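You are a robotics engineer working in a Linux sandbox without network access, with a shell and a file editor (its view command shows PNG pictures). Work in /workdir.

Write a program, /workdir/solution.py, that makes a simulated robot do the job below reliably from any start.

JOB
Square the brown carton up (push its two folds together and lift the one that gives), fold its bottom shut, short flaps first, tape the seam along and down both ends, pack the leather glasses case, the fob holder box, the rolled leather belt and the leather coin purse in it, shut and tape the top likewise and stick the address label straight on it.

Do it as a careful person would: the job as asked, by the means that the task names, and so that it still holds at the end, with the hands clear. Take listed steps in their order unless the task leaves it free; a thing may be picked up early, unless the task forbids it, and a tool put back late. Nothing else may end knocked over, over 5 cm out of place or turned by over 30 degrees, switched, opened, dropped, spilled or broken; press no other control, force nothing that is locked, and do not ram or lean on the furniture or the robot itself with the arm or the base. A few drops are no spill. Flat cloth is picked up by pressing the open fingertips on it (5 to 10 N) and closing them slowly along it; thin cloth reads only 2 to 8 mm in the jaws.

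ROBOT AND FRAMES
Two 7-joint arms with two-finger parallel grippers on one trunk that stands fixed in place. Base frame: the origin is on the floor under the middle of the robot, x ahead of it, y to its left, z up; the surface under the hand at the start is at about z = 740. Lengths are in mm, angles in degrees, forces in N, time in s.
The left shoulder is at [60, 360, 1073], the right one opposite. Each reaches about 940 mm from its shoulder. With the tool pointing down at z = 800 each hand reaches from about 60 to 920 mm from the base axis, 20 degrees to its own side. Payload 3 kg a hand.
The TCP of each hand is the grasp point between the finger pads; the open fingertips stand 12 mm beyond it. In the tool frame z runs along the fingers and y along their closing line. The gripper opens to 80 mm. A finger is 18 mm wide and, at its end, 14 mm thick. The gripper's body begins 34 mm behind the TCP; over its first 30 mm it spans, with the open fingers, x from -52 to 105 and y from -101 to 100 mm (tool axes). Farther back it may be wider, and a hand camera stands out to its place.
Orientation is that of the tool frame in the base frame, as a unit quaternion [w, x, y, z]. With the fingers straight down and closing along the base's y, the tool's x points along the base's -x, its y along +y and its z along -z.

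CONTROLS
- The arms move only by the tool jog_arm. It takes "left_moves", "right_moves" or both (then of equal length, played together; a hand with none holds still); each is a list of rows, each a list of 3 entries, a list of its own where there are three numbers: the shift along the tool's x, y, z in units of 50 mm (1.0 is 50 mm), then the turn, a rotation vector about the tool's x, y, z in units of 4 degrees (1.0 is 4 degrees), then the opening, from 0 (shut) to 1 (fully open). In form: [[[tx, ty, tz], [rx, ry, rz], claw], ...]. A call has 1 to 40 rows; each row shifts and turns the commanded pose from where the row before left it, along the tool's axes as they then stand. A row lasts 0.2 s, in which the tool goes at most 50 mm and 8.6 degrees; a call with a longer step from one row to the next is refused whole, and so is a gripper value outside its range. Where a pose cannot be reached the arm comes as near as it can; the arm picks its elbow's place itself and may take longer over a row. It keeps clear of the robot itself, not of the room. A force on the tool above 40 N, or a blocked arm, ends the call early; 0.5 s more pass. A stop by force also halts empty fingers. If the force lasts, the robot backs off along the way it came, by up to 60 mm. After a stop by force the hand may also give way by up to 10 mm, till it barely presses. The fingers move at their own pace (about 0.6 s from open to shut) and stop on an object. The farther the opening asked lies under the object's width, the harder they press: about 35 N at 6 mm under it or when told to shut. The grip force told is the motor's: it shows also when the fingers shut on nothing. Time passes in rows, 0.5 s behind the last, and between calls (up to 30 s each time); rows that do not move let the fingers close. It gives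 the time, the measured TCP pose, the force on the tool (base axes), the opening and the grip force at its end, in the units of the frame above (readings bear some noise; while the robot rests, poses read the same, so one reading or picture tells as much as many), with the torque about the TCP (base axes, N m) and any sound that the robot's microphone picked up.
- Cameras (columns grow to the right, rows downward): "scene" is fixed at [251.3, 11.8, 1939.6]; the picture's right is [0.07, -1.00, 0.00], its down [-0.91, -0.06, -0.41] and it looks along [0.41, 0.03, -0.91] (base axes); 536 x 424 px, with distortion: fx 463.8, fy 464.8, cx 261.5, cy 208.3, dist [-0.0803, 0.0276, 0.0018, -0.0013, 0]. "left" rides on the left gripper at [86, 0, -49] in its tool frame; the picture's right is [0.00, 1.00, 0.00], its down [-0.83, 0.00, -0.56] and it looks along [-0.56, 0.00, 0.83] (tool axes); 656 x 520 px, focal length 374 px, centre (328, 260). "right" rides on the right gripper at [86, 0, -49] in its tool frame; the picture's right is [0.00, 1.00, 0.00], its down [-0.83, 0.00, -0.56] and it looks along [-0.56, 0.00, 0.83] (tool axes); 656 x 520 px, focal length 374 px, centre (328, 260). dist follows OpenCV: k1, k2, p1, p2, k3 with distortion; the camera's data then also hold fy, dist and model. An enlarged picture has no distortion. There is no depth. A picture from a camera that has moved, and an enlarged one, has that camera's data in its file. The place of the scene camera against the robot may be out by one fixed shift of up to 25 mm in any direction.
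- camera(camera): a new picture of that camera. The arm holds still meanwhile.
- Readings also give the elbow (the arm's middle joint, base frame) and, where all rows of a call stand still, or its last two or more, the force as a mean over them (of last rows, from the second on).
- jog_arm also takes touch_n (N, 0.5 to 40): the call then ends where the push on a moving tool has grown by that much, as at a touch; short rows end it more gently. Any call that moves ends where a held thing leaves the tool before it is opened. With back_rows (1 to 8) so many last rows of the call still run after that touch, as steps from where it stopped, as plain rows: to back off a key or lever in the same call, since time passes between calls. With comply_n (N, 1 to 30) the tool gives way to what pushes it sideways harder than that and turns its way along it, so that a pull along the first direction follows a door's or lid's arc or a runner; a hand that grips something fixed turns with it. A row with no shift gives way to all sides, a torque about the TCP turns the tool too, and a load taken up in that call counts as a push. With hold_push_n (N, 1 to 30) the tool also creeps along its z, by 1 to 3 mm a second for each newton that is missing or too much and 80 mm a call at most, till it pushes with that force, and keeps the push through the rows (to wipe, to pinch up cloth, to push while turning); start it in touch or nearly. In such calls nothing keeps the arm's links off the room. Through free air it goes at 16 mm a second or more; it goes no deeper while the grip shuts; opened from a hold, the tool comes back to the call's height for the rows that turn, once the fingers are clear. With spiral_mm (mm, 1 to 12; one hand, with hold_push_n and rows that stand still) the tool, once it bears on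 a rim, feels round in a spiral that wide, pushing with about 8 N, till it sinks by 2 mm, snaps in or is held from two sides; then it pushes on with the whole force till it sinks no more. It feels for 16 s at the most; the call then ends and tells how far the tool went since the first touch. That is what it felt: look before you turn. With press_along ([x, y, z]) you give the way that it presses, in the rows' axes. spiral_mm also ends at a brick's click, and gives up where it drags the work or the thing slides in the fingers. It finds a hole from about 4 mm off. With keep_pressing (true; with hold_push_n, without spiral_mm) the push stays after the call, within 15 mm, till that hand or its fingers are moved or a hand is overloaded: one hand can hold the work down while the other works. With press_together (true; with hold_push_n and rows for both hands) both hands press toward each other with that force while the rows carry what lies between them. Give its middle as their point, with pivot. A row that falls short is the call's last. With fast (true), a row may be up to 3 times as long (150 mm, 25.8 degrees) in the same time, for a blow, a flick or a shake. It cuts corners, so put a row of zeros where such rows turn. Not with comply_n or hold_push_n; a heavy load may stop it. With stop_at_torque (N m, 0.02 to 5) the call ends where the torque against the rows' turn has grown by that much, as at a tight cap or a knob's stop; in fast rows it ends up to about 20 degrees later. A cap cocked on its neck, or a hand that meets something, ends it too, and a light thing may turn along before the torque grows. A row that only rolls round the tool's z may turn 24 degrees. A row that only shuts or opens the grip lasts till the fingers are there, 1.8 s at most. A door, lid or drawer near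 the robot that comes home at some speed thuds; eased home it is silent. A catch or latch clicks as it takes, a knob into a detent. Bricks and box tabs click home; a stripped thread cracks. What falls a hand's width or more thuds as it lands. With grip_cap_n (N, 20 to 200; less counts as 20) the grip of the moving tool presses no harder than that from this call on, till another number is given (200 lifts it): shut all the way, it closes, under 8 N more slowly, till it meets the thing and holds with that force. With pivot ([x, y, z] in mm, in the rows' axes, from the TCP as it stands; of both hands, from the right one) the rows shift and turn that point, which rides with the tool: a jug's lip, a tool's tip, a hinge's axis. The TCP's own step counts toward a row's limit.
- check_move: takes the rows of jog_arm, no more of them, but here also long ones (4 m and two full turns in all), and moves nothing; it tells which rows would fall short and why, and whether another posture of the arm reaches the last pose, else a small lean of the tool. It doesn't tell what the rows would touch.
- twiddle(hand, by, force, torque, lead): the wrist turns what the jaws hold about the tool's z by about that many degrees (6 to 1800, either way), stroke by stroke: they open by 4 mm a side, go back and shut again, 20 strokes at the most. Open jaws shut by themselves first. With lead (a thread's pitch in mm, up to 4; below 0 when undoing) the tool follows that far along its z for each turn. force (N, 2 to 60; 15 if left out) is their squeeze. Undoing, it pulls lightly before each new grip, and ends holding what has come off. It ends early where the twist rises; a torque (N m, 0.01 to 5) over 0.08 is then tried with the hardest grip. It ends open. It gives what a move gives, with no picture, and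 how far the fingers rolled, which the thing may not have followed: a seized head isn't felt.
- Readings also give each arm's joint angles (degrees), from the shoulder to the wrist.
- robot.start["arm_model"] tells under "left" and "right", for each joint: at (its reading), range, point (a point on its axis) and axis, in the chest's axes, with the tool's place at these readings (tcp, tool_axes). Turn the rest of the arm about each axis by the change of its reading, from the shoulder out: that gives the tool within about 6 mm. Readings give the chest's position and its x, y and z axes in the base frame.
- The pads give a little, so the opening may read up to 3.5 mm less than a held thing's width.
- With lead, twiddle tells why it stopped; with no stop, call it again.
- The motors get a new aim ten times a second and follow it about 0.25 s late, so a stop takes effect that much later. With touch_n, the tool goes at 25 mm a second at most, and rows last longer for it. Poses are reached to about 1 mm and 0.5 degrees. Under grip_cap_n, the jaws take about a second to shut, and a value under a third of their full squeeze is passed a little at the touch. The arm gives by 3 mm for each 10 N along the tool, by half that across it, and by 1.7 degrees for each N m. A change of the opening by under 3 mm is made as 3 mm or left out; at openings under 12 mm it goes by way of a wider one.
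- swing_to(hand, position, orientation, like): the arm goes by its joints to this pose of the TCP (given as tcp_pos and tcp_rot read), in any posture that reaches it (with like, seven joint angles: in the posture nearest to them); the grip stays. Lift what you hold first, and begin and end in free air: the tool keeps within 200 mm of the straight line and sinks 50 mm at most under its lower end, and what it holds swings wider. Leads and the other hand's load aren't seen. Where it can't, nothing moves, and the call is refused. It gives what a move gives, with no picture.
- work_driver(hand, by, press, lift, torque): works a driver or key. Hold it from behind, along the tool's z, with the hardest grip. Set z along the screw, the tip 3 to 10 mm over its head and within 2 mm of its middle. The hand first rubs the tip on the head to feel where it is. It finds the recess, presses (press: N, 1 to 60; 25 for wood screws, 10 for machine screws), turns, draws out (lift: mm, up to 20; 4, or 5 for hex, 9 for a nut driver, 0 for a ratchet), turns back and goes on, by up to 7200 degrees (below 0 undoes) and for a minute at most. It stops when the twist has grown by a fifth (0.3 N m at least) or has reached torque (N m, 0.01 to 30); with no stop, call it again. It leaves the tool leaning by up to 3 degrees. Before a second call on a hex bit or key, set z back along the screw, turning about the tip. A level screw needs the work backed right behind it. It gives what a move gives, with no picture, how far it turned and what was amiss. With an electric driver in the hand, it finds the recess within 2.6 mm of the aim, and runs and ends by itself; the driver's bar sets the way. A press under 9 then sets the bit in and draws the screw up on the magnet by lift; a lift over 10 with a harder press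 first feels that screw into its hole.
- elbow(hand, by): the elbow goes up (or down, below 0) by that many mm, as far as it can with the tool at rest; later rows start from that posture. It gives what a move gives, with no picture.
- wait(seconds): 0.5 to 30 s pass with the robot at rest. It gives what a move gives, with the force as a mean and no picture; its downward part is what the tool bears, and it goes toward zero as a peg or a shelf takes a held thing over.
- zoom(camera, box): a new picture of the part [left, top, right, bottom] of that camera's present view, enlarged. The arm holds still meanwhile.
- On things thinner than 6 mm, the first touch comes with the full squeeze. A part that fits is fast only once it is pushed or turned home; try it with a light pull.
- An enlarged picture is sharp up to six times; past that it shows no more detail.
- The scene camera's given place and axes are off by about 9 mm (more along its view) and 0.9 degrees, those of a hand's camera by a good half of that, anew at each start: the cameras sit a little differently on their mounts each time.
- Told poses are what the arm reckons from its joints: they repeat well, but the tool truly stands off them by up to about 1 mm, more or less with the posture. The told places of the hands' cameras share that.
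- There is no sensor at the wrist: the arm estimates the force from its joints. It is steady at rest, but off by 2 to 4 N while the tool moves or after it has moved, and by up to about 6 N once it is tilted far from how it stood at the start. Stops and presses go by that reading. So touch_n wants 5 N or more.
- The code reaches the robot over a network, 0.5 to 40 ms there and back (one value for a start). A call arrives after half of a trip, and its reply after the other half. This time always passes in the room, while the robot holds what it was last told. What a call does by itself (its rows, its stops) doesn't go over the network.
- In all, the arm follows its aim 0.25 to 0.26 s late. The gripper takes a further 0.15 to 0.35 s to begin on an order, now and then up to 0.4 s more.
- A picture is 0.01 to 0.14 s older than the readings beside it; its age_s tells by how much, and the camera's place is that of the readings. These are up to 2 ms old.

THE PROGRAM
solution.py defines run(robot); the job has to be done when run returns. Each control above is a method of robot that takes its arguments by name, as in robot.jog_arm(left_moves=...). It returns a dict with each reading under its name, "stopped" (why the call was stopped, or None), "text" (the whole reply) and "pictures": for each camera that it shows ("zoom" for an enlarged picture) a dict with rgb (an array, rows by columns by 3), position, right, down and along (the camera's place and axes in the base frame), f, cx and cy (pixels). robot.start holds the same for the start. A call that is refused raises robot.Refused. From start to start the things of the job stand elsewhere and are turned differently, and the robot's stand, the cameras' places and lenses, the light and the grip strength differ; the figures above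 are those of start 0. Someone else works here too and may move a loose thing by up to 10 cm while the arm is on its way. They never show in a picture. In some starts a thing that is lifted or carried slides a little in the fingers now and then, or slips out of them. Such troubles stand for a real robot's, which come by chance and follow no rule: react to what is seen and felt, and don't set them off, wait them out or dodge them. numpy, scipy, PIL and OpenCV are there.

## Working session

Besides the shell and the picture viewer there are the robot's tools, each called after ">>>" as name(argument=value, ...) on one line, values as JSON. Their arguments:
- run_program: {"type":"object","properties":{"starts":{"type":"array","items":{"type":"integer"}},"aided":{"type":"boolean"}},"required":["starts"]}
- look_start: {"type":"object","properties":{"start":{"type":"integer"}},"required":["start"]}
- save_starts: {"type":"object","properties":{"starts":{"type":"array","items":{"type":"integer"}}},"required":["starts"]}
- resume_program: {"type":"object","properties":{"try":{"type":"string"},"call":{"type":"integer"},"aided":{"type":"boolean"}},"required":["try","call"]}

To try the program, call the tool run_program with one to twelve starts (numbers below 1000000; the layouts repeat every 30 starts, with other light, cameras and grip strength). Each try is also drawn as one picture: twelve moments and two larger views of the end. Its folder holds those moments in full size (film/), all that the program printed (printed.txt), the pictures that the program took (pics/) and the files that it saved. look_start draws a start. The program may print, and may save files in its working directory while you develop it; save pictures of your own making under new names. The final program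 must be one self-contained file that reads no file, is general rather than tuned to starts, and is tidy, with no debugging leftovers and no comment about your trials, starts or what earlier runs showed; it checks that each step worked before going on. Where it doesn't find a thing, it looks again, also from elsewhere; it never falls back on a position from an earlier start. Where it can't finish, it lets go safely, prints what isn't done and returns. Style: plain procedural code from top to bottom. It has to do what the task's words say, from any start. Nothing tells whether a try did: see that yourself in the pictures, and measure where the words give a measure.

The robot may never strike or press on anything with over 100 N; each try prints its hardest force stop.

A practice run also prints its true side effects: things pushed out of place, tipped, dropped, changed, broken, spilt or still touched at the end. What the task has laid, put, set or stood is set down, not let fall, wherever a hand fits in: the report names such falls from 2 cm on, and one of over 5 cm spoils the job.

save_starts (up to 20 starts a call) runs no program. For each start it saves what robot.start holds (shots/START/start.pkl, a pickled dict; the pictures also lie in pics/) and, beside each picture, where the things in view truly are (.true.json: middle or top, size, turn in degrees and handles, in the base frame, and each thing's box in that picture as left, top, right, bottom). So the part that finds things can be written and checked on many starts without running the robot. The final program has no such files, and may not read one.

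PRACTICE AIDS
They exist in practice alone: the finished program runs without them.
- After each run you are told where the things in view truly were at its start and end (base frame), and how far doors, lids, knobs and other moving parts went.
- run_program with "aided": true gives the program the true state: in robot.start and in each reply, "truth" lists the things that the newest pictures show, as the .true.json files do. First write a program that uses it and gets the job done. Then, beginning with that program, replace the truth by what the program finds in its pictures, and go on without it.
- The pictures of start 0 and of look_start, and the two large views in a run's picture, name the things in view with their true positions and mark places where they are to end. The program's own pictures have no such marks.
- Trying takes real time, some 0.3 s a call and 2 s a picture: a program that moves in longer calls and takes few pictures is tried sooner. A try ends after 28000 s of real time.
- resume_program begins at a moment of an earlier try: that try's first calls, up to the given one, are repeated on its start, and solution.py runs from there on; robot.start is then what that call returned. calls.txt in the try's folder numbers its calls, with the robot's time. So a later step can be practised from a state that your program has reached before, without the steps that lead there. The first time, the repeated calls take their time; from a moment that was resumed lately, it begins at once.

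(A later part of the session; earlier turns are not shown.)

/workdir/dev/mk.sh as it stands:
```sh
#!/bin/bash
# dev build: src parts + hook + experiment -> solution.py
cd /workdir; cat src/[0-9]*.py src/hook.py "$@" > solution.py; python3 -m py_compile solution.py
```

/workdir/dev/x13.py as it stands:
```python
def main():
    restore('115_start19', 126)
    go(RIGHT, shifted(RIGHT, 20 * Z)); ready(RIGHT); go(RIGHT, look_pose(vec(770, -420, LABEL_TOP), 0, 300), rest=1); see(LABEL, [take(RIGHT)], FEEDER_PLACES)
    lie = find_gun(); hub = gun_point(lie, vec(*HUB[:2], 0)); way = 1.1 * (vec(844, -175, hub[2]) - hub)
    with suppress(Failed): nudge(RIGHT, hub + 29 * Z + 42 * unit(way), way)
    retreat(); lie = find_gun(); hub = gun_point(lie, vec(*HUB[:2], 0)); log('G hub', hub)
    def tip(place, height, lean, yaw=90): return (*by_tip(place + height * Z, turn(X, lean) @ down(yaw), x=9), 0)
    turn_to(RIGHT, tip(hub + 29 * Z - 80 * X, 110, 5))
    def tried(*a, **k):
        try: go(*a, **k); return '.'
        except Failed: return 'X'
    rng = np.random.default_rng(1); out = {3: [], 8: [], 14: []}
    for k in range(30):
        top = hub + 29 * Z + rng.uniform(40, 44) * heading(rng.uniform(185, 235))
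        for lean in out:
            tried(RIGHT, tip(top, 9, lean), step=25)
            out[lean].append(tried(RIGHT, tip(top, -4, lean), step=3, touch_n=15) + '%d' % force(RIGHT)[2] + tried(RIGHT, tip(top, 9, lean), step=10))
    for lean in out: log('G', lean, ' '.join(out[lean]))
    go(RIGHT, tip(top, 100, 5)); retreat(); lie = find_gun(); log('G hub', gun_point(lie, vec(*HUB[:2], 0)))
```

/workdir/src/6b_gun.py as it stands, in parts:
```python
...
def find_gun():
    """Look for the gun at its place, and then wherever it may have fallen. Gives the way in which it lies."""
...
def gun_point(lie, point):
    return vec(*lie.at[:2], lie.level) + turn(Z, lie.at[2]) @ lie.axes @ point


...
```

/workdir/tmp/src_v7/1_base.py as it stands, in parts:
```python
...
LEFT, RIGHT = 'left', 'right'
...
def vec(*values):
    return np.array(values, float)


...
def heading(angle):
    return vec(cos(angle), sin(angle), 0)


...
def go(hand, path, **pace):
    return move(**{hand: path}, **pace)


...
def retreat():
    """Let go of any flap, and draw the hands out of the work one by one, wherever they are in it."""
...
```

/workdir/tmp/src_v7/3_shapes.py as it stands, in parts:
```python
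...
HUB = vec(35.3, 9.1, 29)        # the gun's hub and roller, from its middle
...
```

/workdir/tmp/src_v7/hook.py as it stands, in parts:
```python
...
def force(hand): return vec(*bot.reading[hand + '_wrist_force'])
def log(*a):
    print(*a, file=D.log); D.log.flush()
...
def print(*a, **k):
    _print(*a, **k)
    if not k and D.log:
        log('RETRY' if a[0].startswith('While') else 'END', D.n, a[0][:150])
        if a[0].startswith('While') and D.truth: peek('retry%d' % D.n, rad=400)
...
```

>>> resume_program(try="115_start19", call=126, aided=true)

```text
start 19: the program ran to its end; ended at 712 s after 308 calls; force stops 9, the hardest at 40 N; side effects: tape gun was pushed out of place; picture: runs/142_start19/film.png
truly, at the start (base frame, mm): brown carton middle [728.0, 50.0, 742.0], turned -124.0 degrees; leather glasses case middle [834.0, 346.0, 761.0], turned -93.0 degrees; brown carton inside top [693.0, 73.0, 813.0], turned -124.0 degrees; fob holder box middle [739.0, 346.0, 763.0], turned -86.0 degrees; rolled leather belt middle [644.0, 395.0, 760.0], turned 120.0 degrees; leather coin purse middle [647.0, 295.0, 757.0], turned -2.0 degrees; address label middle [797.0, -409.0, 815.0], turned -80.0 degrees; brown carton right bottom flap middle [567.0, -47.0, 744.0], turned to -0.0 degrees (shut 90.0, open 0.0); brown carton back bottom flap middle [580.0, -20.0, 751.0], turned to 0.0 degrees (shut 90.0, open 0.0); brown carton right wall middle [633.0, -92.0, 744.0], turned to 2.0 degrees (shut 90.0, open 0.0); order board middle [739.0, 346.0, 743.0], turned -90.0 degrees; brown carton back wall middle [650.0, -67.0, 751.0], turned to 178.0 degrees (shut 90.0, open 0.0)
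truly, at the end (base frame, mm): brown carton middle [655.0, 38.0, 859.0], turned 177.0 degrees; leather glasses case middle [834.0, 346.0, 761.0], turned -93.0 degrees; brown carton inside top [652.0, -34.0, 901.0], turned 177.0 degrees; fob holder box middle [739.0, 346.0, 763.0], turned -86.0 degrees; rolled leather belt middle [644.0, 395.0, 760.0], turned 120.0 degrees; leather coin purse middle [647.0, 295.0, 757.0], turned -2.0 degrees; address label middle [797.0, -409.0, 815.0], turned -80.0 degrees; brown carton left bottom flap middle [715.0, -35.0, 904.0], turned to 88.6 degrees (shut 90.0, open 0.0); brown carton back bottom flap middle [644.0, -77.0, 929.0], turned to 52.9 degrees (shut 90.0, open 0.0); brown carton front bottom flap middle [654.0, 9.0, 929.0], turned to 52.8 degrees (shut 90.0, open 0.0); brown carton left wall middle [751.0, -38.0, 859.0], turned to 87.4 degrees (shut 90.0, open 0.0); brown carton right bottom flap middle [583.0, -32.0, 904.0], turned to 88.6 degrees (shut 90.0, open 0.0); brown carton back wall middle [643.0, -105.0, 859.0], turned to 92.6 degrees (shut 90.0, open 0.0); brown carton right wall middle [547.0, -29.0, 859.0], turned to 87.4 degrees (shut 90.0, open 0.0); brown carton left top flap middle [751.0, -38.0, 779.0], turned to 0.0 degrees (shut 90.0, open 0.0); brown carton back top flap middle [643.0, -105.0, 775.0], turned to 1.0 degrees (shut 90.0, open 0.0)
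truly, parts that move: brown carton right bottom flap turns from 90 (shut) to 0 (open) degrees: -0 at the start, -0 to 88.6 on the way, 88.6 at the end; brown carton back bottom flap turns from 90 (shut) to 0 (open) degrees: 0 at the start, 0 to 53.7 on the way, 52.9 at the end; brown carton right wall turns from 90 (shut) to 0 (open) degrees: 2 at the start, 2 to 87.4 on the way, 87.4 at the end; brown carton back wall turns from 90 (shut) to 0 (open) degrees: 178 at the start, 92.6 to 178 on the way, 92.6 at the end; brown carton front bottom flap turns from 90 (shut) to 0 (open) degrees: 52.8 at the start, 52.8 to 52.8 on the way, 52.8 at the end; brown carton left bottom flap turns from 90 (shut) to 0 (open) degrees: 88.6 at the start, 88.6 to 88.6 on the way, 88.6 at the end; brown carton back top flap turns from 90 (shut) to 0 (open) degrees: 1.1 at the start, 1 to 1.1 on the way, 1 at the end; brown carton front top flap turns from 90 (shut) to 0 (open) degrees: 0.7 at the start, 0.7 to 0.7 on the way, 0.7 at the end
```

```bash
cd /workdir && cp tmp/solution_v7.py solution.py; grep -E '^G|real' runs/142_start19/log.txt | cut -c1-200
```

```text
G hub [ 847.8 -175.9  767. ]
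G 3 .4. .6. .5. .5. .4. .3. .3X .4. .4. .4. .4. .6. .6. .3. .4. .5. .4. .5. .5. .4. .5. .6. .5. .5. .6. .5. .6. .5. .3. .2.
G 8 .5. .5. .5. X0. X2. .3. .6. .4. .4. .5. .6. .6. X1. .5. .5. .5. .5. .5. .5. .6. .8. .5. .7. .5. .6. .4. .6. .5X .4. .4.
G 14 .6. .6. .6. .4. .3X X1. .4. .3. .4. .5. .5. .5. .5. .4. .4. .5. .4. .5. .5. .5. .6. .5. .7. .5. X3. .6X .5. .4. .4. .3.
G hub [ 850.6 -175.   767. ]
real s 254 robot s 712 calls 308
```

```bash
cd /workdir && python3 - <<'E'
s=open('dev/x13.py').read()
a=s.index("    rng = np.random")
s=s[:a]+'''    rng = np.random.default_rng(1); out = {0: [], 22: [], 42: []}
    for k in range(44):
        way = heading(rng.uniform(185, 235)); lean = (3, 14)[k % 2]
        for r in out:
            top = hub + 29 * Z + (r + rng.uniform(-2, 2)) * way
            tried(RIGHT, tip(top, 12, lean), step=25)
            out[r].append(tried(RIGHT, tip(top, -4, lean), step=3, touch_n=15) + '%d' % force(RIGHT)[2] + tried(RIGHT, tip(top, 12, lean), step=10))
    for r in out: log('G', r, ' '.join(out[r]))
    go(RIGHT, tip(top, 100, 5)); retreat(); lie = find_gun(); log('G hub', gun_point(lie, vec(*HUB[:2], 0)))
'''
open('dev/x13.py','w').write(s)
E
dev/mk.sh dev/x13.py
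```

```text
(no output)
```

>>> resume_program(try="115_start19", call=126, aided=true)

```text
start 19: the program ran to its end; ended at 871 s after 434 calls; force stops 6, the hardest at 40 N; side effects: tape gun was pushed out of place; picture: runs/143_start19/film.png
truly, at the start (base frame, mm): brown carton middle [728.0, 50.0, 742.0], turned -124.0 degrees; leather glasses case middle [834.0, 346.0, 761.0], turned -93.0 degrees; brown carton inside top [693.0, 73.0, 813.0], turned -124.0 degrees; fob holder box middle [739.0, 346.0, 763.0], turned -86.0 degrees; rolled leather belt middle [644.0, 395.0, 760.0], turned 120.0 degrees; leather coin purse middle [647.0, 295.0, 757.0], turned -2.0 degrees; address label middle [797.0, -409.0, 815.0], turned -80.0 degrees; brown carton right bottom flap middle [567.0, -47.0, 744.0], turned to -0.0 degrees (shut 90.0, open 0.0); brown carton back bottom flap middle [580.0, -20.0, 751.0], turned to 0.0 degrees (shut 90.0, open 0.0); brown carton right wall middle [633.0, -92.0, 744.0], turned to 2.0 degrees (shut 90.0, open 0.0); order board middle [739.0, 346.0, 743.0], turned -90.0 degrees; brown carton back wall middle [650.0, -67.0, 751.0], turned to 178.0 degrees (shut 90.0, open 0.0)
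truly, at the end (base frame, mm): brown carton middle [656.0, 39.0, 859.0], turned 178.0 degrees; leather glasses case middle [834.0, 346.0, 761.0], turned -93.0 degrees; brown carton inside top [653.0, -32.0, 901.0], turned 178.0 degrees; fob holder box middle [739.0, 346.0, 763.0], turned -86.0 degrees; rolled leather belt middle [644.0, 395.0, 760.0], turned 120.0 degrees; leather coin purse middle [647.0, 295.0, 757.0], turned -2.0 degrees; address label middle [797.0, -409.0, 815.0], turned -80.0 degrees; brown carton left bottom flap middle [716.0, -33.0, 904.0], turned to 88.6 degrees (shut 90.0, open 0.0); brown carton back bottom flap middle [646.0, -75.0, 929.0], turned to 52.9 degrees (shut 90.0, open 0.0); brown carton front bottom flap middle [655.0, 11.0, 929.0], turned to 52.8 degrees (shut 90.0, open 0.0); brown carton left wall middle [752.0, -35.0, 859.0], turned to 87.4 degrees (shut 90.0, open 0.0); brown carton right bottom flap middle [584.0, -32.0, 904.0], turned to 88.6 degrees (shut 90.0, open 0.0); brown carton back wall middle [645.0, -104.0, 859.0], turned to 92.6 degrees (shut 90.0, open 0.0); brown carton right wall middle [548.0, -29.0, 859.0], turned to 87.4 degrees (shut 90.0, open 0.0); brown carton left top flap middle [752.0, -35.0, 779.0], turned to 0.0 degrees (shut 90.0, open 0.0); brown carton back top flap middle [645.0, -103.0, 775.0], turned to 1.0 degrees (shut 90.0, open 0.0)
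truly, parts that move: brown carton right bottom flap turns from 90 (shut) to 0 (open) degrees: -0 at the start, -0 to 88.6 on the way, 88.6 at the end; brown carton back bottom flap turns from 90 (shut) to 0 (open) degrees: 0 at the start, 0 to 53.3 on the way, 52.9 at the end; brown carton right wall turns from 90 (shut) to 0 (open) degrees: 2 at the start, 2 to 87.4 on the way, 87.4 at the end; brown carton back wall turns from 90 (shut) to 0 (open) degrees: 178 at the start, 92.6 to 178 on the way, 92.6 at the end; brown carton front bottom flap turns from 90 (shut) to 0 (open) degrees: 52.8 at the start, 52.8 to 52.8 on the way, 52.8 at the end; brown carton left bottom flap turns from 90 (shut) to 0 (open) degrees: 88.6 at the start, 88.6 to 88.6 on the way, 88.6 at the end; brown carton back top flap turns from 90 (shut) to 0 (open) degrees: 1.1 at the start, 1 to 1.1 on the way, 1 at the end; brown carton front top flap turns from 90 (shut) to 0 (open) degrees: 0.7 at the start, 0.7 to 0.7 on the way, 0.7 at the end
```

```bash
cd /workdir && cp tmp/solution_v7.py solution.py; grep -E '^G|real' runs/143_start19/log.txt | cut -c1-240
```

```text
G hub [ 844.6 -178.   767. ]
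G 0 .9. .10. X6. .12. .10. .10. .11. .11. .11. .12. .12. .13. .3. .11. .11. .11. .12. .13. .13. .7. X1. .9. .3. .10. .6. .5. .5. .5. .3. .4. .3. .4. .6. .7. .5. .6X .3. .4. .3. X1. .5. .4. .5. .4.
G 22 .9. .10. .1. .9. .11. .9. .11. .5. .7. .8. .7. .7. .6. .4. .6. .6. .6. .7. .7. .7. .5X .5. .4. .4. .5. X1. .6. X1. .4X .3. .4. .4. .5. .6. .6. .3. .3. .3. .5. .5. .6. .5. .7. .5.
G 42 .5. .3. .5. .4. .6. .6. .6. .6. .9. .7. .7. .8. .5. .6. .6. .5. .7. .6. .9. .4. .5. .3. .3. .1. .1. .0. .6. .0. .0. .1. .0. .0. .0. .3. .5. .1. .0. .1. .1. .0. .1. .1. .0. .0.
G hub [ 878.2 -169.1  767. ]
real s 359 robot s 871 calls 434
```

```bash
cd /workdir && cmp solution.py runs/139_start70/solution.py && echo same && python -c "import ast;ast.parse(open('solution.py').read());print('parses')" && wc -l solution.py && grep -nE "open\(|truth|imread|imwrite|pickle|\.save\(" solution.py; ls runs | tail -25
```

```text
same
parses
1732 solution.py
136_start17
136_start19
136_start22
136_start24
136_start26
136_start28
136_start3
136_start5
136_start8
137_start19
138_start19
139_start70
139_start71
139_start72
139_start73
139_start74
139_start75
139_start76
139_start77
139_start78
139_start79
140_start19
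141_start19
142_start19
143_start19
```

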